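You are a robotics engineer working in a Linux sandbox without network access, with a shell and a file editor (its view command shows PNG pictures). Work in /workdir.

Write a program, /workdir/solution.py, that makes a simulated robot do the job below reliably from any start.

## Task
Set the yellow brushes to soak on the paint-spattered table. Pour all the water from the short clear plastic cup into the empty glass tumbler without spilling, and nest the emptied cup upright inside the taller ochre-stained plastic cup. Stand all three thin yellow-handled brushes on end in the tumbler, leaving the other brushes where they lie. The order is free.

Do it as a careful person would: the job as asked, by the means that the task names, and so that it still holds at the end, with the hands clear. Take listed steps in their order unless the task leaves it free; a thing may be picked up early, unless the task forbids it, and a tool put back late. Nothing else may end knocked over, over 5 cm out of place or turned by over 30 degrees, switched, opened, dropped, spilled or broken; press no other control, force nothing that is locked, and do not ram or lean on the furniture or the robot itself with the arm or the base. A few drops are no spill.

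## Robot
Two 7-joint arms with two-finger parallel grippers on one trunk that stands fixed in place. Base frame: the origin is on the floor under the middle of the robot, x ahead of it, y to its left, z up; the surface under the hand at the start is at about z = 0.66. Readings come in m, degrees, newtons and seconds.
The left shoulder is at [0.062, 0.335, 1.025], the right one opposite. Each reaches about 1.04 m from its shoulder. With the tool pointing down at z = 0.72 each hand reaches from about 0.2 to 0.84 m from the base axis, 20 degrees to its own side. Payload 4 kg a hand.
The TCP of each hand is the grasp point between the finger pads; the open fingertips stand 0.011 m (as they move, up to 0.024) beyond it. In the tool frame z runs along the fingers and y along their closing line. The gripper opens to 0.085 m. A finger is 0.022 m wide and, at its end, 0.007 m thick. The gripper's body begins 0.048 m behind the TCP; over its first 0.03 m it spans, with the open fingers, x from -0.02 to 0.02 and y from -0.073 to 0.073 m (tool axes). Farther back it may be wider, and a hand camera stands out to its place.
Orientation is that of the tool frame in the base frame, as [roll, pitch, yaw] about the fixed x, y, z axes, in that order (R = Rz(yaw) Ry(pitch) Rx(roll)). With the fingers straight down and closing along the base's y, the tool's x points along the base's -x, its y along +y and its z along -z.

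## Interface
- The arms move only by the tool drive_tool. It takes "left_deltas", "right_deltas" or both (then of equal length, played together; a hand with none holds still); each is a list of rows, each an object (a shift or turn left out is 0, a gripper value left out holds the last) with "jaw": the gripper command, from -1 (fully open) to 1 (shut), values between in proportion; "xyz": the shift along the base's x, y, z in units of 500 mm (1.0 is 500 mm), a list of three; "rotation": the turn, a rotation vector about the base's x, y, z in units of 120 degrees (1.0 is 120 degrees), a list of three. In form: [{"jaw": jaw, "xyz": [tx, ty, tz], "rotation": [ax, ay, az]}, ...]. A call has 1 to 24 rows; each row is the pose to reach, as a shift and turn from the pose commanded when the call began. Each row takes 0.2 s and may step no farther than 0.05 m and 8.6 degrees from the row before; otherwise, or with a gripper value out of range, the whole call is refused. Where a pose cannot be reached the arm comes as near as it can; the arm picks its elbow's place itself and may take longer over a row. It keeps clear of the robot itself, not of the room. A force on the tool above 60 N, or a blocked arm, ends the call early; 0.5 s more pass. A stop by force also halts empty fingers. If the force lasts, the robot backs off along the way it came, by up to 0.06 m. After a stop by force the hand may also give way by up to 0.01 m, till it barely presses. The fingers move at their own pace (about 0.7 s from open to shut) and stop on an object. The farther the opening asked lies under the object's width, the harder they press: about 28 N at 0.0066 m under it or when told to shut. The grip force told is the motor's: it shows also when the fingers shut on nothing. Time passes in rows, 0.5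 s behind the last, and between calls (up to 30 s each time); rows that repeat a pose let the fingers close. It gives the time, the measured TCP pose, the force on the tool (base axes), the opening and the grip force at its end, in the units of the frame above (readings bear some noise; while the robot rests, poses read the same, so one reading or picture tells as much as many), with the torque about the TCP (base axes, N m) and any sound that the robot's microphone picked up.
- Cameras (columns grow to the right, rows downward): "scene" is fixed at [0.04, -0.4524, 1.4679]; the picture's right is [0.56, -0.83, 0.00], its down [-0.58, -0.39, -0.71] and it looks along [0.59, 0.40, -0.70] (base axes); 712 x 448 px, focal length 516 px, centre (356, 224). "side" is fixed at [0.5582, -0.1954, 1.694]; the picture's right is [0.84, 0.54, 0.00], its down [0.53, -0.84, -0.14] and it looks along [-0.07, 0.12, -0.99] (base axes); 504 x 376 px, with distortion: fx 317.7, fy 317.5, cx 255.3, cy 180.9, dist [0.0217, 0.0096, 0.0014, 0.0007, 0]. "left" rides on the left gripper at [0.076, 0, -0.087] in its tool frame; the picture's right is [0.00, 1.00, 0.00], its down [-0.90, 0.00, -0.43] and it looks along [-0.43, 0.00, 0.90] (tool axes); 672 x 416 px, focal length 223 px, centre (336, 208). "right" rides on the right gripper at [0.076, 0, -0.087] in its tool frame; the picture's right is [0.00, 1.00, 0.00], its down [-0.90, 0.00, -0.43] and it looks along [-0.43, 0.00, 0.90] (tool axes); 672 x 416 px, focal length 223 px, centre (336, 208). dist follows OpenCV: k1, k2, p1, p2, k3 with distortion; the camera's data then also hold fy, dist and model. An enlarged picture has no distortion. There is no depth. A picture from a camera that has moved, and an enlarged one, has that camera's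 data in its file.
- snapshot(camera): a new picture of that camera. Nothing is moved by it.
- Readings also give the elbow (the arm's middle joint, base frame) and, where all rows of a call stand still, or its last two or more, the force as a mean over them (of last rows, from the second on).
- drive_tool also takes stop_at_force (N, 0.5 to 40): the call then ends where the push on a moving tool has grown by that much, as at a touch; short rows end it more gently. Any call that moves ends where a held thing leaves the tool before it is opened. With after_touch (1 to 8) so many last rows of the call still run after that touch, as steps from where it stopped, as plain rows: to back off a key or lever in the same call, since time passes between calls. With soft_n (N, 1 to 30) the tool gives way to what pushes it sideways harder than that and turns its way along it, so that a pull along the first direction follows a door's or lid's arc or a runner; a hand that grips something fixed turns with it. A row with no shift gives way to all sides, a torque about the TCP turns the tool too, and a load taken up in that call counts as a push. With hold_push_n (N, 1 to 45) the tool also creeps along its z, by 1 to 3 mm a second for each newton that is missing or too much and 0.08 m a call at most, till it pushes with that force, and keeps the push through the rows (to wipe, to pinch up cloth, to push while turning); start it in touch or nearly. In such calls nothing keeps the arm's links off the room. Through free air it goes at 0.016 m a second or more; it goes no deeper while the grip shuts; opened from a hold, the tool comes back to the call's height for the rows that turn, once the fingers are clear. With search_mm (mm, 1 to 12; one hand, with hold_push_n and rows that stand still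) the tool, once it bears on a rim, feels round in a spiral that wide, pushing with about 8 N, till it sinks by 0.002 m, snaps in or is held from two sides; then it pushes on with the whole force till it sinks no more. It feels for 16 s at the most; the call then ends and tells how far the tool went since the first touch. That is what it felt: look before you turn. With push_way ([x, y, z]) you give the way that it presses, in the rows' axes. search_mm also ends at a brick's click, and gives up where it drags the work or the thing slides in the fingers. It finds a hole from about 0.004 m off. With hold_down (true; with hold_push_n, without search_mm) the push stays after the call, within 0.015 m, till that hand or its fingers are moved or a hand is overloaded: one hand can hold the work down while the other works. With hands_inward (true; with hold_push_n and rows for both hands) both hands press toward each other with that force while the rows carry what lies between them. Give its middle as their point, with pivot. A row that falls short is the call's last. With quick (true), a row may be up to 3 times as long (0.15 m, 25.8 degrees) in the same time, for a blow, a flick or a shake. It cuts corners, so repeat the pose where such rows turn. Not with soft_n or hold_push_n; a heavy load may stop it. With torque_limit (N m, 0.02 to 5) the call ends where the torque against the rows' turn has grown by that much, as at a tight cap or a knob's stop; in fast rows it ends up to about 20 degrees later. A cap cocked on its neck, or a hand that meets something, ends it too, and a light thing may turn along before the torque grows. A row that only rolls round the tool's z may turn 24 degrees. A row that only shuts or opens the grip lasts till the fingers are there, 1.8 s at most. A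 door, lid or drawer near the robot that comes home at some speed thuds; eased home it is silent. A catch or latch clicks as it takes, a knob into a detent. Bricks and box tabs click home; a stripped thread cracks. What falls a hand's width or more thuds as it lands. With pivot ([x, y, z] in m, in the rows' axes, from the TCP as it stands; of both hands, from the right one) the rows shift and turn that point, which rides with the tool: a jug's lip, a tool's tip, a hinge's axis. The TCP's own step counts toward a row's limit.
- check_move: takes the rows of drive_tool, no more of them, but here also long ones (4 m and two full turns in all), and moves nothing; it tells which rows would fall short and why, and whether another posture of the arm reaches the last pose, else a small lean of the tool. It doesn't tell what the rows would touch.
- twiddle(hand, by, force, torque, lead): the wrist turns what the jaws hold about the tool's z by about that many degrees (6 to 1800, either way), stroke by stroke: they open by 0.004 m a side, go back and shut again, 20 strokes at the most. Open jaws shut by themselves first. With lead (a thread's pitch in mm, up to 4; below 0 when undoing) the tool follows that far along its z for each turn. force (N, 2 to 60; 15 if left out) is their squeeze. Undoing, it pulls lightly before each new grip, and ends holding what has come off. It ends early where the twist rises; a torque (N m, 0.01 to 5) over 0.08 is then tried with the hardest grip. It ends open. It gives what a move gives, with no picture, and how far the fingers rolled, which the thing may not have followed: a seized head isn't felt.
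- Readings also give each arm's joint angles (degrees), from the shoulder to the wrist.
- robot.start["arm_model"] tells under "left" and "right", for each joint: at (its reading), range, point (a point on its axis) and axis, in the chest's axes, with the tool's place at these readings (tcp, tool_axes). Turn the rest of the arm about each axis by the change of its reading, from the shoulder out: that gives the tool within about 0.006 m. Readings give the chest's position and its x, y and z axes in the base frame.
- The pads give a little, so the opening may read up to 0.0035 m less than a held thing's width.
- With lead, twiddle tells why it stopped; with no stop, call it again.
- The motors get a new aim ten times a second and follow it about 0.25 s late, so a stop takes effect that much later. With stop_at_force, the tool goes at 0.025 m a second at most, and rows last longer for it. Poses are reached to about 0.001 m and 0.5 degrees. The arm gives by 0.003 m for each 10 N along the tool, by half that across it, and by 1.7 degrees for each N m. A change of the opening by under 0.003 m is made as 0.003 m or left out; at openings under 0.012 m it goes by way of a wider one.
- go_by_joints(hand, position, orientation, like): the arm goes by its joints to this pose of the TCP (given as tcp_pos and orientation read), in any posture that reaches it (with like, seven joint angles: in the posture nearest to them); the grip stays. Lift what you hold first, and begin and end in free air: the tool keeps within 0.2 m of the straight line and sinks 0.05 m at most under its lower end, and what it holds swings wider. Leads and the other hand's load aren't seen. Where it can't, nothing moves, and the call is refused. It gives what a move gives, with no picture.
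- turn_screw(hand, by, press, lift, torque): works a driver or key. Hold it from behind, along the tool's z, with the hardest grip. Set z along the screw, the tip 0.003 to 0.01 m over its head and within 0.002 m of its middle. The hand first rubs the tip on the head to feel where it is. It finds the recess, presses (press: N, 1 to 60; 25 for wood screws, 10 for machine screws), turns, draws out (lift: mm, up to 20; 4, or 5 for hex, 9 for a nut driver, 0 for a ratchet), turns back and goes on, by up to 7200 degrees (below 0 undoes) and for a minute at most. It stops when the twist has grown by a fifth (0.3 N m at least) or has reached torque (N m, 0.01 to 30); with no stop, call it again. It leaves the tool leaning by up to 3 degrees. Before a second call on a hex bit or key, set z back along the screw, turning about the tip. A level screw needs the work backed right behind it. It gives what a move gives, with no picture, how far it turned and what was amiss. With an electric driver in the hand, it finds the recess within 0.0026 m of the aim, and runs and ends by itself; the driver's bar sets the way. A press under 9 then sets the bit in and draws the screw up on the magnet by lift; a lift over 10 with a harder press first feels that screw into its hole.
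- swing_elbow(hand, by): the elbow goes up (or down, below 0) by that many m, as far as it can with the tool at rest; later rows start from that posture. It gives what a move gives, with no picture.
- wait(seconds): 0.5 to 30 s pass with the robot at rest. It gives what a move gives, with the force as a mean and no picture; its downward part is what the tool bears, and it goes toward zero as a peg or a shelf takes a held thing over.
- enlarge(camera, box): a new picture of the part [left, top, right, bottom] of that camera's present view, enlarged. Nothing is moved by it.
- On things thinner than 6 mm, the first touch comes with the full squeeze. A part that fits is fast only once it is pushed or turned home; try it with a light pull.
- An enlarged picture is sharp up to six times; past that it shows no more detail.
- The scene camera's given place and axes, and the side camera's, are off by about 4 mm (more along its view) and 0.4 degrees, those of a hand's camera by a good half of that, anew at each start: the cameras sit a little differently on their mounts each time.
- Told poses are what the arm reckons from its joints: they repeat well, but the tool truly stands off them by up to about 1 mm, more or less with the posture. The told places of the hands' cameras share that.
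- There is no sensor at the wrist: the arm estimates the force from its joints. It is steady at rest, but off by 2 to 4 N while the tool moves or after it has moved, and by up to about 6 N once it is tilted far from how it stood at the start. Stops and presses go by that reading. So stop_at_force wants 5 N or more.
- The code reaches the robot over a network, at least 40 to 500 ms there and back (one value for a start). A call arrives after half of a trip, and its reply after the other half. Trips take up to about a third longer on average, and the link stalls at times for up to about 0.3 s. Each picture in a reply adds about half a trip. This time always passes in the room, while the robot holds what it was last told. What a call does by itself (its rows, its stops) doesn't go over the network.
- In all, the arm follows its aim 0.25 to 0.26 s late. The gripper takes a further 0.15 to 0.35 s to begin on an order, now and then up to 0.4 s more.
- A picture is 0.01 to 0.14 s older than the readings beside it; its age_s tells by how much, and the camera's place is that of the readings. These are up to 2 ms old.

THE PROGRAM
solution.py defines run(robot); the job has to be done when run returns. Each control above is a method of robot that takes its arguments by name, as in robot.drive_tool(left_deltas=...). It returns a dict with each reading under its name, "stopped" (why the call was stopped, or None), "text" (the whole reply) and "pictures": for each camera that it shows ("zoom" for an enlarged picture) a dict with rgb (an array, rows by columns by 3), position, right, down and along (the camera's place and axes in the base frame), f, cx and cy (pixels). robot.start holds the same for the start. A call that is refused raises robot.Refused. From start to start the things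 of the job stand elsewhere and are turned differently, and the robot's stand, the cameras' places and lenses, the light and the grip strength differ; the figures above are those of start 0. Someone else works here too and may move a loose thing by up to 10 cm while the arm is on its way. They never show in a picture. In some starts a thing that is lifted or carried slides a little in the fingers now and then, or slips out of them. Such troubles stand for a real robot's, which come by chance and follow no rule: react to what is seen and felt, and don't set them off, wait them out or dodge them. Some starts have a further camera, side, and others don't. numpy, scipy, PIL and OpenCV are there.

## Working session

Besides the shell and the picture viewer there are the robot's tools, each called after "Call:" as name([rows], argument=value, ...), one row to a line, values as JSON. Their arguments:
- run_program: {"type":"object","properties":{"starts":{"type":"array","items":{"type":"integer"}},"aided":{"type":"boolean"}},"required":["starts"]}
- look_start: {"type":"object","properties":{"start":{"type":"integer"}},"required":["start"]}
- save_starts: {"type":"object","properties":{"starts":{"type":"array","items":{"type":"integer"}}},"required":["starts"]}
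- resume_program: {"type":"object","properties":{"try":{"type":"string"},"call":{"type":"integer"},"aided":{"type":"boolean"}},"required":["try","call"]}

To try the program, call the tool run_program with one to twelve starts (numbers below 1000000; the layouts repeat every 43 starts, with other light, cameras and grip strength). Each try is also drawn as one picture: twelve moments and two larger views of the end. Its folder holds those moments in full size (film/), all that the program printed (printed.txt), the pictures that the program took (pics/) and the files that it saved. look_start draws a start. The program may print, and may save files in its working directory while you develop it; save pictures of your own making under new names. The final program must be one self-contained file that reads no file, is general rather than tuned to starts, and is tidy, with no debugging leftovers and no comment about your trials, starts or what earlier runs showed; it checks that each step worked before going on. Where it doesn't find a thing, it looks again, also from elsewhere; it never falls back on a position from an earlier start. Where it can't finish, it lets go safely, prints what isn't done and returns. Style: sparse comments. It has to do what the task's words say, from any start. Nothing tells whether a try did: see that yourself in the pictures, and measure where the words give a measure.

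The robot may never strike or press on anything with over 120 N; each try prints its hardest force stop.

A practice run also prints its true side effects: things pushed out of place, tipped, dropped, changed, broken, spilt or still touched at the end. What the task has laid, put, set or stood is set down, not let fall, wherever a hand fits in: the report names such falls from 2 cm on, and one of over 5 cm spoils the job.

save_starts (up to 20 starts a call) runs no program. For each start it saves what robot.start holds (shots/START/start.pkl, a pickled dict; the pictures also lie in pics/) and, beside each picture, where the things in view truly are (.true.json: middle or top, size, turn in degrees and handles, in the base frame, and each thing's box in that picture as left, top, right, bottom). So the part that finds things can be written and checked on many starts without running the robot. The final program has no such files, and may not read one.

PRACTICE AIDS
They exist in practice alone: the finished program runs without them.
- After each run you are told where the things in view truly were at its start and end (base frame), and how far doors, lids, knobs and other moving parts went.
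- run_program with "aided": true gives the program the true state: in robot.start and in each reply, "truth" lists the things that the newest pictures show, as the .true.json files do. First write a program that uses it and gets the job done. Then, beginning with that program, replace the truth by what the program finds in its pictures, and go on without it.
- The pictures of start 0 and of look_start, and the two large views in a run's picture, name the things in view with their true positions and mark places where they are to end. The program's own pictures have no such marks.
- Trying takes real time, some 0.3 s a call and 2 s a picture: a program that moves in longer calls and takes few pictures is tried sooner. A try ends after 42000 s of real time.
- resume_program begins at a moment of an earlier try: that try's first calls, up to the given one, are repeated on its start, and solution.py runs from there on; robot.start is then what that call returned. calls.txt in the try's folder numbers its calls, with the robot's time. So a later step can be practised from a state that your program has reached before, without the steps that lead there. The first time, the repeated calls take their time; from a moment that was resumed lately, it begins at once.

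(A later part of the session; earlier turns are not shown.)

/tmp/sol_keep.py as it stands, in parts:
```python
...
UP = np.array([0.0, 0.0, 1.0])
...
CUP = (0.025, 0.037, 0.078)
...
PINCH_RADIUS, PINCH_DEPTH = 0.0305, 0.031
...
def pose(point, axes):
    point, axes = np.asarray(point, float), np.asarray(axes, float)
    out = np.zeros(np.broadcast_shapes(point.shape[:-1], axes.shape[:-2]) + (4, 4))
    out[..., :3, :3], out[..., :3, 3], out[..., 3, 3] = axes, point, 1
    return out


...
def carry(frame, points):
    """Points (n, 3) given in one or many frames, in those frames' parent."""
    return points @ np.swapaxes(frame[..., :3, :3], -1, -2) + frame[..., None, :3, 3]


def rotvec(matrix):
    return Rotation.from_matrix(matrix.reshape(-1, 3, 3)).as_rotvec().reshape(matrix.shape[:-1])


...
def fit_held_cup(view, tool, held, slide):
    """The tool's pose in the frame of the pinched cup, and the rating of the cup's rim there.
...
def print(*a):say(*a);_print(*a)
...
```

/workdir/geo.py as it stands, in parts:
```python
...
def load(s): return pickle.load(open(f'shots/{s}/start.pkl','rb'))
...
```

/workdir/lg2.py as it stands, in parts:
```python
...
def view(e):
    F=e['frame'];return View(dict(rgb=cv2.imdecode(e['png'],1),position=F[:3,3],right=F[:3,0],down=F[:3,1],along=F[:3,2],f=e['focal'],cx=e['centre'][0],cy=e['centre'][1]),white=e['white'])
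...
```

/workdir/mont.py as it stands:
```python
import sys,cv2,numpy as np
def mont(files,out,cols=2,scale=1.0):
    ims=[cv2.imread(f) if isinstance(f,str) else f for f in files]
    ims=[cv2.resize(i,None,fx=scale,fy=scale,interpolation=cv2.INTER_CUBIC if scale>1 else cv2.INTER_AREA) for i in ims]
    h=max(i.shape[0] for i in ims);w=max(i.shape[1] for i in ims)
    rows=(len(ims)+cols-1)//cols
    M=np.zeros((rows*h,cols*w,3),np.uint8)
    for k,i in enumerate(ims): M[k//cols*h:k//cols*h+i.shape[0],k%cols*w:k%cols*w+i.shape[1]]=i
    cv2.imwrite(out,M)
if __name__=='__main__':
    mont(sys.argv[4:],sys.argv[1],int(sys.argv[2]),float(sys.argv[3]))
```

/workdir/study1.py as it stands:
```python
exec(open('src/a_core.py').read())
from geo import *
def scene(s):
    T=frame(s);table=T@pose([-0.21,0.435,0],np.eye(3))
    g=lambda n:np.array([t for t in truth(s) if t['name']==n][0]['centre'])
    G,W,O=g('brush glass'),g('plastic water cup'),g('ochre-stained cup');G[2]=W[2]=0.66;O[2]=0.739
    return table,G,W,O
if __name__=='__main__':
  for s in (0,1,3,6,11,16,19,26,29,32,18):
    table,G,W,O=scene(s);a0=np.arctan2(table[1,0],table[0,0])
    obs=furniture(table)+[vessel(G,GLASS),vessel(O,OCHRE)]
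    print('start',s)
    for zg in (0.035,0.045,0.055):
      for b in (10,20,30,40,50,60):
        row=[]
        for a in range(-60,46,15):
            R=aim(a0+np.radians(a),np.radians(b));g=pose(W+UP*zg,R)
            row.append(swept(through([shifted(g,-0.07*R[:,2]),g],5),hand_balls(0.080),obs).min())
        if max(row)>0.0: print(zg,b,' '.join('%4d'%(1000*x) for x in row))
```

```bash
cd /workdir && cat src/b_hand.py src/c_plan.py; cat mkheld.py t54.py lg2.py
```

```text
# ---------------------------------------------------------------- moving

LINK_RADII = np.array([0.07, 0.07, 0.075, 0.08, 0.09, 0.075, 0.07, 0.07, 0.07])
SEED_RANGE = np.radians([[-50, 20, -60, 70, -110, -90, -170], [30, 55, 30, 120, 110, 90, 170]])
NO_BALLS = np.zeros((0, 4))


class Hand:
    """One arm: its readings, its plans and its moves."""

    def __init__(self, robot, name):
        self.robot, self.name = robot, name
        self.arm = Arm(robot.start, name)
        self.random = np.random.default_rng(1)
        self.load = NO_BALLS
        self.yard = None  # the space low over the table, where a load is best carried
        self.read(robot.start)
        self.plain = View(robot.start["pictures"][name])
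        self.lens = np.linalg.inv(self.pose) @ self.plain.frame
        self.mount, self.white = np.eye(4), np.ones(3)

    def read(self, reply):
        self.q = np.radians(reply[self.name + "_joint angles"])
        axes = Rotation.from_euler("xyz", reply[self.name + "_orientation"], degrees=True).as_matrix()
        self.pose = pose(reply[self.name + "_tcp_pos"], axes)
        self.opening = reply[self.name + "_grip_width"]
        return reply["stopped"]

    def look(self, points, zoom=4):
        """A view of these points, put together from enlarged pictures."""
        full = np.array(self.plain.grey.shape[::-1])
        tile = full // zoom
        pixels = self.plain.pixels(carry(self.plain.frame @ np.linalg.inv(self.pose @ self.lens), points))
        low, high = np.clip([pixels.min(0), pixels.max(0)], 0, full)
        counts = np.clip(np.ceil((high - low) / tile), 1, zoom).astype(int)
        corner = np.clip((low + high - counts * tile) / 2, 0, full - counts * tile).astype(int)
        rows = [[self.robot.enlarge(camera=self.name, box=(np.tile(corner + tile * (i, j), 2) + [0, 0, *tile]).tolist())
                 ["pictures"]["zoom"] for i in range(counts[0])] for j in range(counts[1])]
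        rgb = np.vstack([np.hstack([picture["rgb"] for picture in row]) for row in rows])
        return View({**rows[0][0], "rgb": rgb}, self.mount, self.white)

    def body(self):
        """This arm as obstacles for the other one."""
        _, shoulder, _, elbow, _, wrist, _ = self.arm.forward(self.q)[1]
        flange, tcp = carry(self.pose, np.array([[0.02, 0, -0.15], [0, 0, -0.04]]))
        return [rod(shoulder, elbow, 0.08), rod(elbow, wrist, 0.08), rod(wrist, flange, 0.08), rod(flange, tcp, 0.1)]

    def room(self, q, balls, obstacles):
        """Clearance of the hand and the links in these postures."""
        return np.minimum(swept(self.arm.forward(q)[0], balls, obstacles),
                          clearance(self.arm.links(q), LINK_RADII, obstacles))

    def straying(self, ways):
        """The mean distance of the load from the yard, on each way of postures."""
        if not len(self.load):
            return np.zeros(len(ways))
        middles = carry(self.arm.forward(ways)[0], self.load[None, :, :3].mean(1))[:, :, 0]
        return np.maximum(0, self.yard(middles)).mean(1)

    def rate(self, q, paths, obstacles, least_slack=0.09):
        """The cost of following each path from its posture, infinite where it can't be done."""
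        postures, reached = self.arm.follow(q, paths)
        slack = self.arm.slack(postures).min(1)
        free = clearance(self.arm.links(postures), LINK_RADII, obstacles).min(1)
        travel = np.abs(np.diff(postures, axis=1)).sum(1).max(1)
        cost = 4 * np.maximum(0, 0.4 - slack) + 25 * np.maximum(0, 0.05 - free) + 0.1 * travel
        return np.where(reached & (slack > least_slack) & (free > 0), cost, np.inf)

    def postures(self, options, obstacles):
        """The options with postures from which their paths can be followed, the cheapest first."""
        if not options:
            return []
        seeds = 4 + 500 // len(options)
        paths, costs = (np.array([option[k] for option in options]) for k in (0, 1))
        index = np.repeat(np.arange(len(options)), seeds)
        q = self.random.uniform(*SEED_RANGE, (len(index), 7))
        toward = paths[index, 0, :2, 3] - self.arm.points[0, :2]
        q[:, 0] += np.arctan2(toward[:, 1], toward[:, 0])
        q[::seeds] = self.q
        q = (self.arm.solve(q, paths[index, 0], 25) + np.pi) % (2 * np.pi) - np.pi
        points = self.arm.forward(q)[1]
        usable = (self.arm.slack(q) > 0.09) & (points[:, 3, 2] > points[:, 1, 2] + 0.1) & (q[:, 1] > 0)
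        index, q = index[usable], q[usable]
        if not len(index):
            return []
        cost = self.rate(q, paths[index], obstacles) + costs[index]
        cost += np.abs(q - self.q) @ [0.2, 0.2, 0.2, 0.1, 0.2, 0.2, 0.03]
        cost += 20 * self.straying(np.linspace(self.q, q, 10, axis=1))
        return [(options[index[k]], q[k]) for k in np.argsort(cost) if np.isfinite(cost[k])]

    def route(self, goal, obstacles):
        """Postures to pass on the way to the goal posture, or None. Breeds random ways till one is clear."""
        balls = np.vstack([hand_balls(self.opening), self.load])
        ends = self.room(np.array([self.q, goal]), balls, obstacles) - 0.002
        ways = np.linspace(self.q, goal, 4)[None]
        for spread in (0.3, 0.5, 0.3, 0.3, 0.2, 0.2, 0.1, 0.1, 0):
            q = np.moveaxis(np.linspace(ways[:, :-1], ways[:, 1:], 14), 0, 2).reshape(len(ways), -1, 7)
            tcp = self.arm.forward(q)[0][..., :3, 3]
            away = np.linalg.norm(tcp[:, :, None] - tcp[:, None, [0, -1]], axis=-1)
            need = np.minimum(0.03, (ends + 0.15 * away).min(-1))
            lack = np.maximum(0, need - self.room(q, balls, obstacles)).sum(1)
            length = sum(np.linalg.norm(np.diff(x, axis=1), axis=-1).sum(1) for x in (tcp, 0.1 * q))
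            stray = self.straying(q)
            order = np.argsort(length + 30 * stray + 20 * lack + 10 * (lack > 0))
            if not lack[order[0]] and (stray[order[0]] < 0.002 or not spread):
                return ways[order[0], 1:] if len(ways) > 1 else [goal]
            ways = np.resize(ways[order[:5]], (80, 4, 7))
            ways[5:, 1:3] += spread * (self.random.normal(size=(75, 1, 7)) + self.random.normal(size=(75, 2, 7)) / 2)
            ways[:, 1:3] = np.clip(ways[:, 1:3], *self.arm.limits + [[0.05], [-0.05]])
        return None

    def travel(self, route):
        """Goes by the joints, in hops short enough to keep to the planned line. Tells whether it got there."""
        for goal in route:
            start = self.q
            hops = int(np.ceil((np.abs(goal - start) / [0.6, 0.6, 0.6, 0.6, 0.8, 0.8, 1.5]).max()))
            for k in range(1, hops + 1):
                q = start + (goal - start) * k / hops
                tool = self.arm.forward(q)[0]
                try:
                    stop = self.read(self.robot.go_by_joints(
                        hand=self.name, position=tool[:3, 3].tolist(), like=np.degrees(q).tolist(),
                        orientation=Rotation.from_matrix(tool[:3, :3]).as_euler("xyz", degrees=True).tolist()))
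                except self.robot.Refused:
                    return False
                if stop:
                    raise Failed(stop)
        return True

    def hop(self, postures):
        """Passes postures that lie close together, or at least their tool poses."""
        for q in postures:
            if not self.travel([q]):
                self.move(self.arm.forward(q)[0], step=0.015, spin=3)

    def trace(self, path):
        """Follows poses in free air by the joints. Left to itself, the arm may twist its wrist into a limit."""
        for tool in path:
            q = self.arm.solve(self.q, tool, 3)
            halves = line(self.pose, tool, 2)
            postures, reached = self.arm.follow(np.array([(self.q + q) / 2, q]), halves[:, None])
            if not reached.all() or self.arm.slack(q) < 0.02:
                raise Failed("the arm can't go on")
            self.hop(postures[:, 0])

    def begin(self, options, obstacles):
        """Of options that begin with a tool path and a cost, gives the best, with the hand at its start."""
        tried = []
        for option, goal in self.postures(options, obstacles):
            if len(tried) < 8 and all(np.abs(goal - other).max() > 0.3 for other in tried):
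                tried.append(goal)
                route = self.route(goal, obstacles)
                if route is not None and self.travel(route) and self.reaches(option[0]):
                    return option
        raise Failed("no way for the arm")

    def choose(self, options, obstacles):
        """The best of such options whose path goes on from where the hand is."""
        if options:
            paths, costs = (np.array([option[k] for option in options]) for k in (0, 1))
            costs += self.rate(np.tile(self.q, (len(paths), 1)), paths, obstacles, 0.04)
            if np.isfinite(costs.min()):
                return options[np.argmin(costs)]
        raise Failed("no way for the arm from here")

    def gaze(self, eyes, costs, target, obstacles):
        """Takes the camera to one of these places, with the target clear of the fingers in its picture."""
        sight = self.lens @ pose(np.zeros(3), turn([1, 0, 0], 0.35))
        rolls = turn(UP, np.radians(range(0, 360, 30)))
        poses = np.concatenate([pose(eye, aim(np.arctan2(y, x), -np.arcsin(z)) @ rolls) @ np.linalg.inv(sight)
                                for eye, (x, y, z) in zip(eyes, unit(target - eyes))])
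        free = swept(poses, hand_balls(self.opening), obstacles) > 0.02
        self.begin(list(zip(poses[free, None], np.repeat(costs, len(rolls))[free])), obstacles)

    def rows(self, poses, **jaw):
        rows = [{"xyz": (shift / 0.5).tolist(), "rotation": (np.degrees(spin) / 120).tolist(), **jaw}
                for shift, spin in zip(*gap(self.pose, poses))]
        return {self.name + "_deltas": rows}

    def reaches(self, path):
        try:
            return len(path) < 2 or "fall short" not in self.robot.check_move(**self.rows(path))["text"]
        except self.robot.Refused:
            return False

    def send(self, rows, **extra):
        return self.read(self.robot.drive_tool(**rows, **extra))

    def drive(self, path, step=0.03, spin=6.0, **extra):
        """Follows the poses in eased rows of at most step metres and spin degrees. Tells why it stopped, if so."""
        path = np.concatenate([self.pose[None], np.reshape(path, (-1, 4, 4))])
        shifts, spins = gap(path[:-1], path[1:])
        lengths = np.maximum(np.linalg.norm(shifts, axis=1) / step, np.degrees(np.linalg.norm(spins, axis=1)) / spin)
        marks = np.r_[0, np.cumsum(lengths + 1e-9)]
        calls = int(np.ceil(marks[-1] / 21))
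        for part in range(calls):
            count = int(np.ceil(marks[-1] / calls)) + 2
            pace = np.minimum(3, np.minimum(np.arange(1, count + 1), np.arange(count, 0, -1)))
            along = (part + np.cumsum(pace) / pace.sum()) * marks[-1] / calls
            k = np.clip(np.searchsorted(marks, along) - 1, 0, len(lengths) - 1)
            t = ((along - marks[k]) / np.diff(marks)[k])[:, None]
            axes = Rotation.from_rotvec(t * spins[k]).as_matrix() @ path[k, :3, :3]
            poses = pose(path[k, :3, 3] + t * shifts[k], axes)
            stop = self.send(self.rows(poses), **extra)
            if stop or (np.linalg.norm(gap(self.pose, poses[-1]), axis=1) > (0.008, 0.06)).any():
                return stop or "the arm fell short"
        return None

    def move(self, path, **settings):
        stop = self.drive(path, **settings)
        if stop:
            raise Failed(stop)

    def grip(self, opening):
        self.send(self.rows(np.array([self.pose] * 3), jaw=1 - 2 * opening / OPEN))

    def shut(self):
        self.send(self.rows(self.pose[None], jaw=1))

    def holds(self):
        self.read(self.robot.wait(seconds=1))
        return self.opening > 0.0015


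def trunk(start):
    """The robot's stand, mast and shoulder posts as obstacles."""
    shoulders = [Arm(start, name).points[1] for name in ("left", "right")]
    return [box(np.eye(4), -0.12, 0.16, -0.48, 0.48, 0, 0.75),
            rod(np.array([-0.045, 0, 0.7]), np.array([-0.045, 0, 1.7]), 0.05),
            *(rod(shoulder * [1, 1, 0], shoulder, 0.06) for shoulder in shoulders)]


# ---------------------------------------------------------------- the cup's motions

def pinch(lean):
    """Tool pose, in the cup's frame, with the wall on the x side deep between the fingers.
    The tool leans along the wall, over its camera."""
    out, along, _ = np.eye(3)
    axes = turn(along, TAPER) @ turn(out, lean) @ np.stack([along, out, -UP], 1) @ turn(UP, np.pi * (lean > 0))
    back = tip_depth(0.005) - (PINCH_DEPTH - 0.011 * abs(np.sin(lean))) / np.cos(lean)
    return pose(np.array([PINCH_RADIUS, -0.01 * np.tan(lean), CUP[2]]) - back * axes[:, 2], axes)


def fingertips(held):
    """How high over the cup's foot the fingers end."""
    return carry(held, np.array([[x, 0, tip_depth(0.005)] for x in (-0.011, 0.011)]))[:, 2].min()


def pouring(glass, way, yaw, tilts):
    """Cup poses that tip it along the way while its lip stays over the tumbler's mouth."""
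    axes = turn(heading(way + np.pi / 2), tilts) @ turn(UP, yaw)
    lip = CUP[1] * heading(way - yaw) + CUP[2] * UP
    rise = np.clip(0.031 / np.tan(np.minimum(tilts + TAPER, 1.5)), 0.02, CUP[2] + 0.012)
    return pose(glass - 0.01 * heading(way) + (GLASS[2] + rise)[:, None] * UP - axes @ lip, axes)


def nesting(rim, away, yaw, depth):
    """Cup poses that bring its foot into the mouth at rim aslant, and right it as it sinks."""
    depths = np.r_[-0.09, -0.05, np.linspace(-0.022, depth, 7)]
    tilts = np.interp(depths, [-0.022, 0.012, 0.055], np.radians([30, 24, 0]))
    axes = turn(heading(away + np.pi / 2), tilts) @ turn(UP, yaw)
    feet = rim - depths[:, None] * axes[:, :, 2]
    feet[:2] = feet[2] + np.array([[0.11], [0.05]]) * heading(away) + 0.008 * UP
    return pose(feet, axes)


# ---------------------------------------------------------------- the brushes' motions

def brush_grasp(reach, slant, facing):
    """Tool pose, in the brush's frame, that far from its tip, with the camera toward the butt (1) or the tip (-1).
    That frame lies at the tip of the bristles, with x along the handle and z up while the brush lies on the table."""
    axes = turn([0, 1, 0], slant) @ np.diag([facing, -facing, -1.0])
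    lowest = tip_depth(0.005) * np.cos(slant) + 0.011 * abs(np.sin(slant))
    height = lowest - BRUSH_RADIUS + 0.0005
    return pose([reach + height * np.tan(slant), 0, height], axes)


def standing(glass, way, lean, spin):
    """Brush poses that lower its tip into the tumbler and leave it leaning along the way."""
    out = np.array([-0.003, -0.003, -0.008, -0.014, -0.019])
    heights = GLASS[2] + np.array([0.045, 0.02, -0.01, -0.05, GLASS_FLOOR + 0.005 - GLASS[2]])
    leans = np.minimum(lean, np.radians([14, 14, 14, 18, 30]))
    axes = turn(heading(way + np.pi / 2), leans) @ turn(UP, way + spin) @ turn([0, 1, 0], -np.pi / 2)
    return pose(glass + out[:, None] * heading(way) + heights[:, None] * UP, axes)


def leaning(glass, way, length):
    """The two ends of a brush at rest in the tumbler."""
    tip = glass + GLASS_FLOOR * UP - 0.025 * heading(way)
    return tip, tip + length * unit(glass + GLASS[2] * UP + 0.029 * heading(way) - tip)
from lg2 import *
D=[]
for d in sorted(glob.glob('runs/*/log.pkl')):
    run=d.split('/')[1]
    if int(run[:3])<20:continue
    L=log(run);pin=None
    for i,e in enumerate(L):
        if not e['tag'] or e['tag'][0]!='check_cup':
            if e['tag'] and e['tag'][0]=='pick_cup':pin=None
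            continue
        if pin is None:pin=e['held'];w0=e['opening'];seq=0
        T=truth(e,'plastic water cup')
        if T:D.append(dict(run=run,i=i,seq=seq,tag=e['tag'][1],png=e['png'],frame=e['frame'],focal=e['focal'],centre=e['centre'],white=e['white'],pose=e['pose'],opening=e['opening'],w0=w0,pinched=pin,held=e['held'],T=T[0]))
        seq+=1
pickle.dump(D,open('held.pkl','wb'));print(len(D),len({e['run'] for e in D}))
import collections;print(collections.Counter(e['run'][:3] for e in D));print(collections.Counter(view(e).rgb.shape for e in D[::10]))
X=np.array([1000*(carry(np.linalg.inv(e['pose']),np.array([e['T']['centre']]))[0]-np.linalg.inv(e['pinched'])[:3]@[0,0,0.039,1]) for e in D]);n=np.linalg.norm(X,axis=1)
print(np.histogram(n,[0,2,4,6,8,12,16,24,100]))
for e,x in zip(D,X):
    if np.linalg.norm(x)>8:print(e['run'],e['i'],e['tag'],x.round(1),e['opening'],e['w0'])
from lg2 import *
L=log(sys.argv[1]);ims=[]
first=[e for e in L if e['tag'][0]=='check_cup'][0];pinched=first['held'];w0=first['opening']
for i in map(int,sys.argv[2:]):
    e=L[i];v=view(e);slide=0.005+4*max(0,w0-e['opening'])
    h,q=fit_held_cup(v,e['pose'],pinched,slide)
    d=pinched@np.linalg.inv(h)
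    c=carry(e['pose']@np.linalg.inv(h),0.039*UP[None])[0];T=truth(e,'plastic water cup')[0]
    print(i,'q%.2f slide %.1f sunk %.1f'%(q,1000*slide,1000*(fingertips(h)-fingertips(pinched))),'rot',np.degrees(rotvec(d[:3,:3])).round(1),'tilt %.0f/%d'%(np.degrees(np.arccos((e['pose']@np.linalg.inv(h))[2,2])),T['tilt']),(1000*(c-T['centre'])).round(1))
    im=bgr(e)
    for hh,col in((h,(0,255,0)),(e['held'],(255,0,255))):
        for r,z in((CUP[1]-0.001,CUP[2]-0.0005),(CUP[0],0)):
            for p in v.pixels(carry(e['pose']@np.linalg.inv(hh),circle(r)+z*UP)):cv2.circle(im,tuple(p.astype(int).tolist()),1,col,-1)
    ims.append(im)
mont(ims,'v/m.png',2,1)
import pickle,cv2,numpy as np,os,glob,sys,time
for f in 'a_core d_view e_find f_brush b_hand c_plan g_job'.split():exec(open(f'/workdir/src/{f}.py').read())
from study1 import scene
from mont import mont
np.set_printoptions(precision=3,suppress=True,linewidth=200)
def log(run): return pickle.load(open(f'/workdir/runs/{run}/log.pkl','rb'))
def view(e):
    F=e['frame'];return View(dict(rgb=cv2.imdecode(e['png'],1),position=F[:3,3],right=F[:3,0],down=F[:3,1],along=F[:3,2],f=e['focal'],cx=e['centre'][0],cy=e['centre'][1]),white=e['white'])
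def bgr(e,w=None):
    im=cv2.imdecode(e['png'],1)[...,::-1].copy()
    if w:k=min(w/im.shape[1],w*0.75/im.shape[0]);im=cv2.resize(im,None,fx=k,fy=k,interpolation=cv2.INTER_AREA)
    return im
def truth(e,name): return [t for t in e['truth'] if t['name']==name]
if __name__=='__main__':
    L=log(sys.argv[1])
    if len(sys.argv)==2:print(' '.join('%d:%s%s@%.0f'%(i,e['tag'][0],'L'*(e['hand']=='left'),e['t']) for i,e in enumerate(L)))
    else:mont([bgr(L[int(i)],int(sys.argv[3])) for i in sys.argv[4:]],'v/m.png',int(sys.argv[2]),1)
```

```bash
cd /workdir && cat > t55.py <<'EOF'
from lg2 import *
D=pickle.load(open('held.pkl','rb'))
print(D[0]['T'])
out=[];t=time.time()
for e in D:
    v=view(e);slide=0.005+4*max(0,e['w0']-e['opening'])
    h,q=fit_held_cup(v,e['pose'],e['pinched'],slide)
    cup=e['pose']@np.linalg.inv(h);c=carry(cup,0.039*UP[None])[0]
    err=1000*(c-e['T']['centre'])@e['pose'][:3,:3]
    sl=1000*(carry(np.linalg.inv(e['pose']),np.array([e['T']['centre']]))[0]-np.linalg.inv(e['pinched'])[:3]@[0,0,0.039,1])
    out.append(dict(run=e['run'],i=e['i'],tag=e['tag'],q=q,err=err,sl=sl,tilt=np.degrees(np.arccos(cup[2,2]))-e['T']['tilt'],op=e['opening'],w0=e['w0'],h=h))
pickle.dump(out,open('fit0.pkl','wb'));print(time.time()-t)
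n=np.array([np.linalg.norm(o['err']) for o in out]);q=np.array([o['q'] for o in out])
print(np.histogram(n,[0,1,2,3,4,6,8,12,100]));print(np.percentile(q,[0,1,2,5,10,25,50]))
for o in out:
    if np.linalg.norm(o['err'])>4 or o['q']<0.38:print(o['run'],o['i'],o['tag'],'q%.2f'%o['q'],o['err'].round(1),o['sl'].round(1),'tilt %.0f'%o['tilt'],o['op'],o['w0'])
EOF
timeout 570 python t55.py
```

```text
{'name': 'plastic water cup', 'centre': [0.659, -0.164, 0.7], 'size': [0.074, 0.074, 0.078], 'yaw': -137.0, 'tilt': 1, 'foot_top_z': [0.66, 0.74]}
195.40438866615295
(array([233, 645, 348, 111,  39,   5,   0,   2]), array([  0,   1,   2,   3,   4,   6,   8,  12, 100]))
[0.322 0.347 0.358 0.378 0.395 0.426 0.456]
020_start12 22 pour q0.43 [-4.   1.9 -0.4] [ 0.2 -0.8  1. ] tilt -1 0.008 0.0084
020_start12 23 pour q0.43 [-3.2  1.9 -1.8] [ 0.9 -0.2  1.2] tilt -1 0.008 0.0084
020_start12 29 nest q0.41 [ 0.3  3.8 -1.5] [-1.1 -1.1  1. ] tilt -0 0.008 0.0084
020_start28 25 nest q0.35 [ 0.8  1.1 -2.9] [-2.5  1.1  3.3] tilt 1 0.0081 0.0084
020_start28 36 nest q0.34 [ 6.6 -0.1 -1.5] [-6.  -2.4  6.2] tilt -3 0.0067 0.0084
020_start32 25 nest q0.35 [ 0.2 -2.4  1.7] [-0.6  1.6 -0. ] tilt -1 0.0089 0.0092
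020_start32 41 nest q0.35 [ 0.2  1.5 -1.3] [ 0.3 -0.2 -1. ] tilt 1 0.0089 0.0089
020_start32 52 nest q0.42 [-1.8 -2.9  4.3] [ 1.   0.4 -0.2] tilt -0 0.0083 0.0083
021_start13 25 nest q0.45 [ 3.3 -0.1 -3.3] [-6.8  0.5  5.8] tilt -0 0.0069 0.0087
021_start13 28 nest q0.44 [ 4.8  0.9 -4.3] [-6.8 -0.4  6.7] tilt -1 0.0069 0.0087
021_start13 29 nest q0.43 [ 4.7  0.7 -4.3] [-7.1 -0.1  6.2] tilt -0 0.0069 0.0087
021_start32 27 nest q0.32 [ 0.4  0.1 -2.2] [-0.1  1.3  1.1] tilt 1 0.0089 0.0089
022_start13 29 nest q0.44 [ 2.8  0.7 -3. ] [-3.8 -0.5  3.6] tilt 1 0.0076 0.0087
022_start14 25 nest q0.34 [-0.   1.8 -1. ] [-0.9  0.1  1.3] tilt 1 0.008 0.008
022_start14 28 nest q0.36 [ 0.5  1.7 -0.5] [-0.7  0.5  1.1] tilt 0 0.008 0.008
022_start14 29 nest q0.38 [ 2.2  2.6 -2.1] [-1.3 -0.   1.2] tilt 0 0.008 0.008
022_start15 15 pick_cup q0.37 [-0.4  0.6 -0.8] [-0.6  1.4 -0.6] tilt 1 0.0088 0.0088
022_start15 25 nest q0.35 [ 1.8 -0.2 -4.1] [-4.1  2.2  3.8] tilt 0 0.0071 0.0088
022_start15 28 nest q0.34 [ 1.2  0.2 -3.7] [-3.4  1.8  4.1] tilt 1 0.0071 0.0088
022_start16 25 nest q0.38 [-0.2  1.1  0.1] [-1.2  1.5 -0.8] tilt 1 0.0084 0.0088
022_start16 28 nest q0.38 [ 0.8  1.  -0.6] [-0.7  2.1 -0.4] tilt 2 0.0084 0.0088
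022_start16 29 nest q0.37 [ 0.8  1.2 -0.4] [-1.2  1.5 -0.8] tilt 1 0.0084 0.0088
022_start17 29 nest q0.46 [ 2.1  0.4 -3.5] [-2.2  0.9  2.3] tilt -1 0.0077 0.0092
023_start15 25 nest q0.38 [-1.3 -3.   1.6] [-2.   2.   3.3] tilt -1 0.0071 0.0088
023_start15 29 nest q0.36 [ 1.5  0.1 -3.5] [-5.7  2.5  5.4] tilt 1 0.0069 0.0088
023_start20 23 pour q0.38 [3.3 3.9 0. ] [-2.3 -0.1  2.5] tilt -4 0.0079 0.0088
023_start23 25 nest q0.36 [-0.5  1.4 -0.1] [-1.1  0.   0.1] tilt 2 0.0079 0.0083
023_start23 28 nest q0.35 [-1.2  1.8 -0.5] [-0.5  0.2  0.3] tilt 1 0.0079 0.0083
024_start25 22 pour q0.40 [2.8 2.6 2.4] [-0.5  0.6  0.6] tilt -0 0.008 0.008
025_start1 28 nest q0.36 [-1.2  0.1  0.2] [ 0.8  0.7 -0.2] tilt 2 0.008 0.0085
025_start1 29 nest q0.39 [1.7 1.4 3.7] [ 0.7 -0.4  0.3] tilt -3 0.008 0.0085
025_start2 28 nest q0.38 [ 0.2  2.6 -0.2] [-0.2 -0.1  1.2] tilt 1 0.0079 0.0079
025_start26 25 nest q0.37 [-0.7 -4.7  0.1] [-0.6  1.5  2. ] tilt -1 0.0084 0.0084
025_start26 28 nest q0.39 [-0.  -4.5  0.4] [-1.   0.9  1.5] tilt -1 0.0084 0.0084
025_start30 28 nest q0.36 [ 1.7  0.1 -2.8] [-8.   0.9  6.7] tilt -1 0.0061 0.0084
025_start30 29 nest q0.36 [ 1.1  0.1 -3. ] [-7.9  1.   6.9] tilt 1 0.0061 0.0084
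026_start48 28 nest q0.37 [-0.5 -0.7 -0.8] [-4.3  2.7  2. ] tilt -0 0.0068 0.0085
026_start48 29 nest q0.36 [-0.4 -0.4 -1.6] [-4.7  2.4  2.5] tilt -1 0.0068 0.0085
026_start50 29 nest q0.37 [ 2.1  0.5 -1.4] [-5.5  0.8  5.1] tilt -0 0.0068 0.0084
026_start52 18 bring_cup_over q0.38 [-1.5 -0.9  0.2] [-1.   0.5  0.3] tilt 2 0.0083 0.0089
028_start49 29 nest q0.33 [-2.6  2.9 -1.4] [-0.7  0.4 -0.1] tilt 3 0.008 0.0084
029_start54 16 pick_cup q0.42 [ 3.9  0.1 -1.2] [-1.9  1.2  2.1] tilt -0 0.0084 0.0084
029_start54 29 nest q0.37 [ 0.2  0.7 -0.1] [-0.8  1.   2.6] tilt 1 0.0084 0.0084
029_start55 32 nest q0.36 [ 1.3  1.1 -2.9] [-6.6  0.9  5.3] tilt 2 0.0069 0.0084
029_start71 29 nest q0.36 [ 3.  -2.3  0.4] [ 0.2  0.2 -0. ] tilt -1 0.0083 0.0083
029_start71 32 nest q0.35 [ 3.1 -3.  -0.2] [-0.3  0.4  0.6] tilt -1 0.0083 0.0083
029_start71 33 nest q0.42 [ 2.9 -3.1  0.1] [0.  0.2 0.6] tilt -0 0.0083 0.0083
029_start72 15 pick_cup q0.44 [ 2.7  1.6 -2.6] [-0.5  0.7  0.4] tilt -0 0.0083 0.0083
029_start72 16 pick_cup q0.48 [ 2.6  1.3 -2.8] [-0.3  0.6  0.7] tilt -1 0.0083 0.0083
030_start107 64 check_cup q0.41 [-3.1 -2.7  1.5] [ 0.4 -0.2  0. ] tilt 1 0.0085 0.0085
030_start89 48 check_cup q0.35 [ 2.   0.8 -3.5] [-3.   1.2  3.7] tilt 1 0.0076 0.0088
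030_start89 51 check_cup q0.35 [ 1.   1.1 -2.5] [-2.7  1.7  2.5] tilt 2 0.0076 0.0088
030_start89 65 check_cup q0.44 [ 3.6  0.5 -2.8] [-6.2  1.8  3.9] tilt -1 0.0072 0.0088
030_start89 66 check_cup q0.41 [ 3.4  1.  -3.8] [-5.7  1.   3.8] tilt -1 0.0072 0.0088
034_start107 63 check_cup q0.36 [ 1.5 -0.9 -1. ] [-0.5 -0.6  0.1] tilt -2 0.0088 0.0088
034_start89 47 check_cup q0.35 [ 5.6 -0.3 -4.3] [-7.8  1.8  6.4] tilt -1 0.0068 0.0088
035_start44 29 nest q0.40 [-1.9 -1.   3.8] [ 0.6 -0.  -0.4] tilt 0 0.008 0.0083
035_start44 33 nest q0.43 [-2.7 -1.1  3.4] [-1.   0.3 -0. ] tilt -0 0.008 0.0083
035_start45 26 pour q0.39 [1.2 4.  1.5] [-1.8  0.8  2.1] tilt -3 0.0075 0.0085
035_start47 29 nest q0.35 [ 0.9  1.3 -3.6] [-6.5  0.7  5.7] tilt 2 0.0065 0.0084
035_start47 32 nest q0.34 [ 0.3  1.1 -2.8] [-6.5  1.1  5.6] tilt 1 0.0065 0.0084
035_start47 33 nest q0.37 [-1.   0.5 -2.2] [-6.5  1.5  5.1] tilt 2 0.0065 0.0084
035_start57 33 nest q0.37 [-1.   2.1 -1.2] [-1.3 -0.1  1.4] tilt 3 0.0084 0.0088
035_start58 29 nest q0.34 [ 0.1  2.1 -0.9] [-0.7 -0.8  0.7] tilt 1 0.0083 0.009
035_start58 32 nest q0.37 [-0.2  2.4 -0.5] [-1.1  0.4  0.1] tilt 3 0.0083 0.009
035_start60 32 nest q0.43 [ 1.6  0.1 -4.6] [-5.1  2.1  6.5] tilt 0 0.0068 0.0084
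035_start63 29 nest q0.37 [ 0.6  1.1 -2.6] [-4.   1.2  4.3] tilt 1 0.0073 0.0088
035_start63 32 nest q0.34 [ 1.6  1.5 -2.9] [-4.4  1.9  5. ] tilt 0 0.0073 0.0088
035_start63 33 nest q0.38 [ 0.9  1.6 -2.4] [-3.6  1.8  4.5] tilt 1 0.0073 0.0088
035_start65 15 pick_cup q0.38 [-2.  -1.6  0.5] [-0.4  0.  -0.7] tilt 2 0.0084 0.0084
035_start65 29 nest q0.38 [-1.6 -1.7  0.3] [-0.1 -0.6  0.7] tilt 2 0.008 0.0084
035_start65 32 nest q0.37 [ 1.  -2.8  0.5] [-0.7 -0.4 -0.2] tilt -0 0.008 0.0084
037_start111 33 nest q0.38 [ 1.   0.3 -1.1] [-7.2  0.9  7.3] tilt 1 0.0063 0.0085
037_start97 18 bring_cup_over q0.42 [ 1.9  0.7 -3.7] [-3.2  1.   8.2] tilt 0 0.0067 0.0087
037_start97 23 pour q0.37 [ 1.7 -0.3 -3.6] [-3.2  2.   8.3] tilt 2 0.0067 0.0087
037_start97 25 pour q0.36 [ 1.5  0.4 -3.3] [-2.9  1.4  8.2] tilt 2 0.0067 0.0087
037_start97 26 pour q0.35 [ 0.1  0.1 -2.5] [-2.7  1.9  8.9] tilt 1 0.0067 0.0087
037_start97 27 pour q0.36 [-0.3 -0.9 -3. ] [-1.9  2.7  9.2] tilt 2 0.0067 0.0087
037_start97 28 nest q0.45 [ 1.9  0.6 -3.5] [-5.6  1.8  9.5] tilt 0 0.0064 0.0087
037_start97 29 nest q0.42 [ 2.2  0.1 -3.4] [-6.3  2.3  9.7] tilt 0 0.0064 0.0087
037_start97 33 nest q0.41 [ 3.1  0.4 -3.4] [-6.4  2.3  9.6] tilt -0 0.0064 0.0087
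038_start129 26 pour q0.37 [-1.6  1.8  0.4] [-1.3  0.5  2.8] tilt 1 0.0077 0.008
038_start130 29 nest q0.36 [ 0.5  1.4 -1.5] [-2.1  0.6  2.2] tilt 1 0.0076 0.008
038_start130 32 nest q0.35 [ 2.1 -1.9 -0.7] [-2.9  1.   1.7] tilt -1 0.0076 0.008
038_start131 32 nest q0.37 [ 0.2  1.9 -2. ] [-2.5 -0.6  3. ] tilt 2 0.0075 0.0082
038_start135 26 pour q0.46 [-0.9  3.7 -1.8] [-0.  -1.5  1.9] tilt -1 0.0081 0.0081
038_start136 29 nest q0.36 [ 0.9 -1.   1.4] [-1.   0.9  1. ] tilt -1 0.0084 0.0084
038_start136 32 nest q0.34 [-0.4  1.6 -0.8] [-0.6  1.   1.7] tilt 1 0.0084 0.0084
039_start140 32 nest q0.37 [ 4.5 -2.  -4.2] [-6.3  2.   4.6] tilt -1 0.0069 0.0087
039_start140 33 nest q0.38 [ 1.1 -0.2 -1. ] [-6.   2.4  3.8] tilt 0 0.0069 0.0087
039_start143 32 nest q0.37 [ 2.6  0.1 -1.1] [-7.3  1.6  7.2] tilt -0 0.0061 0.008
039_start143 33 nest q0.38 [ 2.8 -0.2 -1.6] [-7.9  1.5  7. ] tilt -1 0.0061 0.008
039_start145 27 pour q0.37 [-2.6  1.  -1.7] [1.  0.4 1. ] tilt -0 0.0085 0.0088
039_start145 29 nest q0.40 [ 0.5  1.3 -4.2] [-2.2  0.4  3.3] tilt 1 0.0082 0.0088
039_start145 32 nest q0.38 [ 0.7  2.  -3.2] [-2.4 -0.1  2.8] tilt 1 0.0082 0.0088
039_start145 33 nest q0.40 [ 1.1  1.4 -4.1] [-2.6  0.7  3.3] tilt 0 0.0082 0.0088
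039_start147 32 nest q0.37 [-0.4  2.6  0.2] [-1.8  0.3  0.2] tilt 3 0.0084 0.0088
039_start149 21 pour q0.37 [-0.7  1.2  0.8] [-0.3  0.2  0.4] tilt 1 0.0083 0.0083
039_start149 26 pour q0.38 [ 2.6  3.9 -0.5] [-0.9  0.3  0.5] tilt -2 0.0083 0.0083
039_start149 29 nest q0.36 [ 1.   2.7 -2.4] [-4.8  0.8  4.8] tilt 0 0.0069 0.0083
039_start149 32 nest q0.32 [17.8 -2.2  1.2] [-7.1  1.2  6.7] tilt -18 0.0059 0.0083
039_start149 33 nest q0.34 [17.  -4.5  3.7] [-7.6  1.   6.7] tilt -17 0.0059 0.0083
039_start149 67 nest q0.40 [ 2.6  1.  -2.9] [-3.   1.1  2.5] tilt 0 0.0079 0.0083
039_start151 29 nest q0.39 [ 2.5 -3.   0.9] [-1.1 -0.8 -0.1] tilt -0 0.008 0.0085
039_start155 29 nest q0.33 [-0.2  0.6 -1. ] [-0.7  1.5  0.4] tilt 1 0.0087 0.0087
039_start155 32 nest q0.37 [-1.9  1.6 -0.6] [-0.4  1.  -0. ] tilt 3 0.0087 0.0087
039_start157 35 nest q0.38 [ 1.3  1.9 -1.7] [-1.2  0.1  0.2] tilt 1 0.0084 0.0088
039_start161 21 pour q0.36 [1.9 0.7 0.6] [-0.2  1.2  0.8] tilt 0 0.0084 0.0088
039_start161 29 nest q0.36 [ 1.7 -1.2  0.4] [-0.9  0.2  0.3] tilt -1 0.0084 0.0088
039_start161 33 nest q0.38 [ 0.2  1.  -1.7] [-0.8  1.3  0.3] tilt 2 0.0084 0.0088
```

```bash
cd /workdir && python t54.py 039_start149 28 29 32 33
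```

```text
28 q0.44 slide 7.8 sunk 0.6 rot [ 5.3 -0.8  0. ] tilt 5/5 [-1.6  1.4  0.4]
29 q0.36 slide 10.6 sunk 0.3 rot [9.4 0.1 0.3] tilt 34/34 [-0.4  3.7  0.7]
32 q0.32 slide 14.6 sunk 12.2 rot [-5.  -1.2  0.1] tilt 16/34 [ -8.4   5.3 -15. ]
33 q0.34 slide 14.6 sunk 13.7 rot [-3.8 -1.4 -0.1] tilt 13/30 [ -8.6   2.6 -15.5]
```

View /workdir/v/m.png

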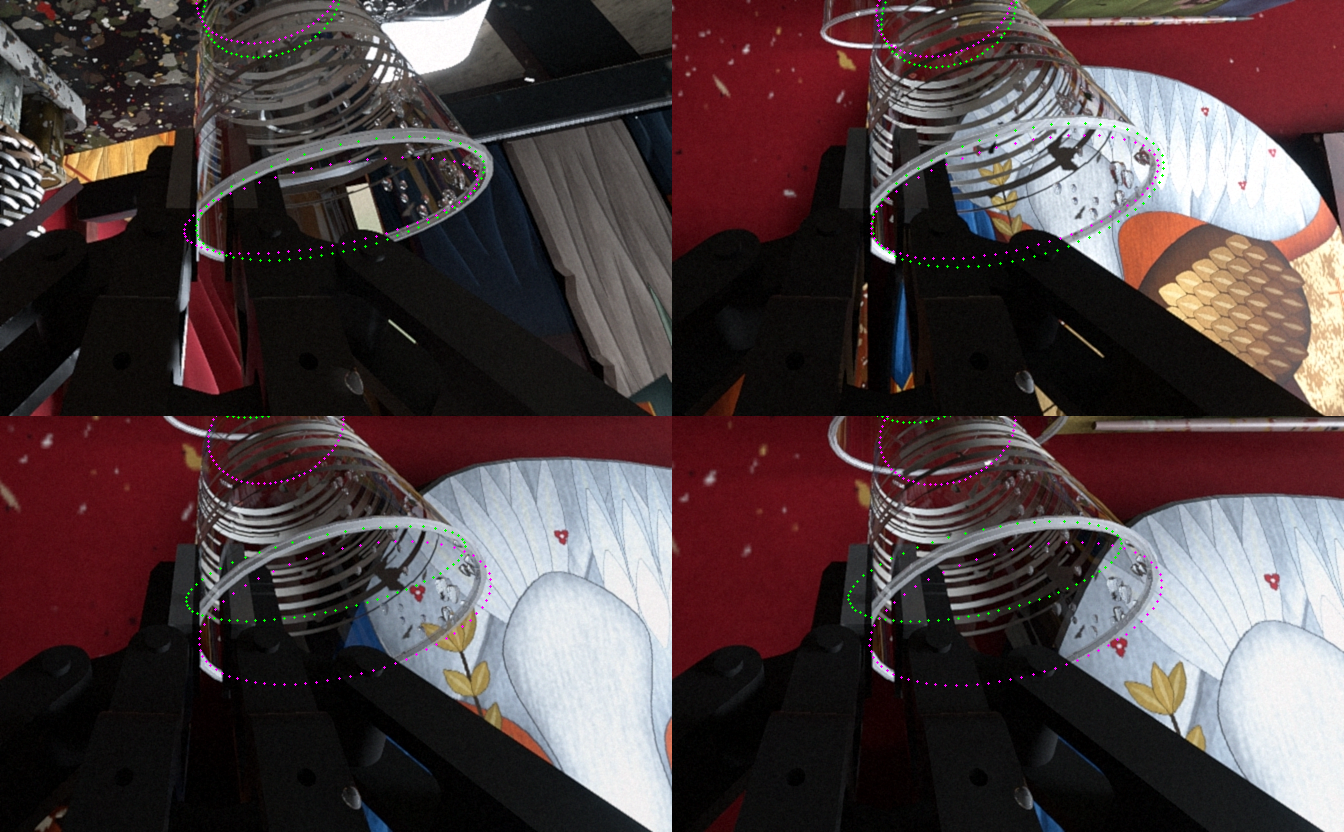

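```bash
cd /workdir && cat > t56.py <<'EOF'
from lg2 import *
F=pickle.load(open('fit0.pkl','rb'));D=pickle.load(open('held.pkl','rb'))
grip = pose([PINCH_RADIUS, 0, CUP[2] - 0.008], np.eye(3))
R=[]
for e,o in zip(D,F):
    frame = np.linalg.inv(e['pinched']) @ grip   # in tool
    c=carry(np.linalg.inv(frame),carry(np.linalg.inv(e['pose']),np.array([e['T']['centre']])))[0]
    c0=np.array([-PINCH_RADIUS,0,0.039-0.07])
    d=c-c0
    sw=np.arctan2(d[1],0.031);sink=-(c[2]-(-0.031*np.cos(sw)))
    lean=np.sign(e['pinched'][1,3])
    v=np.linalg.inv(frame)@np.linalg.inv(o['h'])@grip
    R.append([1000*(e['w0']-e['opening']),np.degrees(sw)*lean,1000*sink,1000*d[0],np.degrees(rotvec(v[:3,:3])[0])*lean,-1000*v[2,3],1000*v[1,3]*lean,lean,o['q']])
    e['sw']=sw;e['sink']=sink
R=np.array(R)
for a,b in((-1,0.1),(0.1,0.3),(0.3,0.6),(0.6,1),(1,1.5),(1.5,2),(2,2.5),(2.5,9)):
    m=(R[:,0]>=a)&(R[:,0]<b)
    if m.any():print(a,b,m.sum(),'swivel',np.percentile(R[m,1],[0,5,50,95,100]).round(1),'sink',np.percentile(R[m,2],[0,5,50,95,100]).round(1),'fit sw',np.percentile(R[m,4],[0,5,50,95,100]).round(1),'fit sink',np.percentile(R[m,5],[0,5,50,95,100]).round(1))
print(collections.Counter(R[:,7]) if 0 else (R[:,7]>0).sum())
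q=R[:,8];idx=set(np.argsort(q)[:200].tolist())|set(np.nonzero(R[:,0]>1.2)[0].tolist())|set(range(0,len(D),15))
pickle.dump([D[i] for i in sorted(idx)],open('held_s.pkl','wb'));print(len(idx))
EOF
python t56.py
```

```text
-1 0.1 817 swivel [-6.3 -3.  -0.7  1.9  3.5] sink [-3.1 -0.9  0.2  1.2  2.5] fit sw [-3.6 -1.9  0.2  1.6  3.4] fit sink [-2.1 -2.  -0.6  1.3  4.2]
0.1 0.3 170 swivel [-7.4 -6.6 -1.6  1.2  2.4] sink [-1.3 -0.6  0.5  1.5  2.7] fit sw [-7.8 -5.6 -0.1  1.5  2. ] fit sink [-2.  -1.6 -0.5  1.1  3. ]
0.3 0.6 190 swivel [-7.2 -4.6 -1.2  0.4  2.1] sink [-1.5 -0.7  0.3  1.4  1.8] fit sw [-5.1 -3.4 -0.4  1.3  3.2] fit sink [-2.  -1.9 -0.8  0.5  4.5]
0.6 1 81 swivel [-11.   -6.9  -5.2  -1.   -0.4] sink [-0.6 -0.1  1.1  2.5  2.7] fit sw [-8.7 -6.2 -3.8 -1.5 -0.6] fit sink [-1.5 -1.1  0.2  2.   3. ]
1 1.5 31 swivel [-15.5 -14.5  -5.6  -3.9  -3.7] sink [-0.9  0.2  1.4  2.1  2.7] fit sw [-12.7 -12.   -5.2  -1.9  -1.3] fit sink [-2.  -1.6 -0.1  1.7  2.7]
1.5 2 73 swivel [-18.5 -16.8 -11.9  -7.7  -5. ] sink [-0.7  0.2  2.4  6.   7.1] fit sw [-14.5 -13.1  -8.1  -5.7  -2.3] fit sink [-2.  -1.5  0.3  3.2  4.2]
2 2.5 21 swivel [-18.8 -18.6 -17.5 -11.7 -11.2] sink [2.2 2.4 3.2 6.2 6.3] fit sw [-15.6 -15.5 -11.1   3.8   5. ] fit sink [-0.   0.1  1.9 11.9 13.5]
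119
336
```

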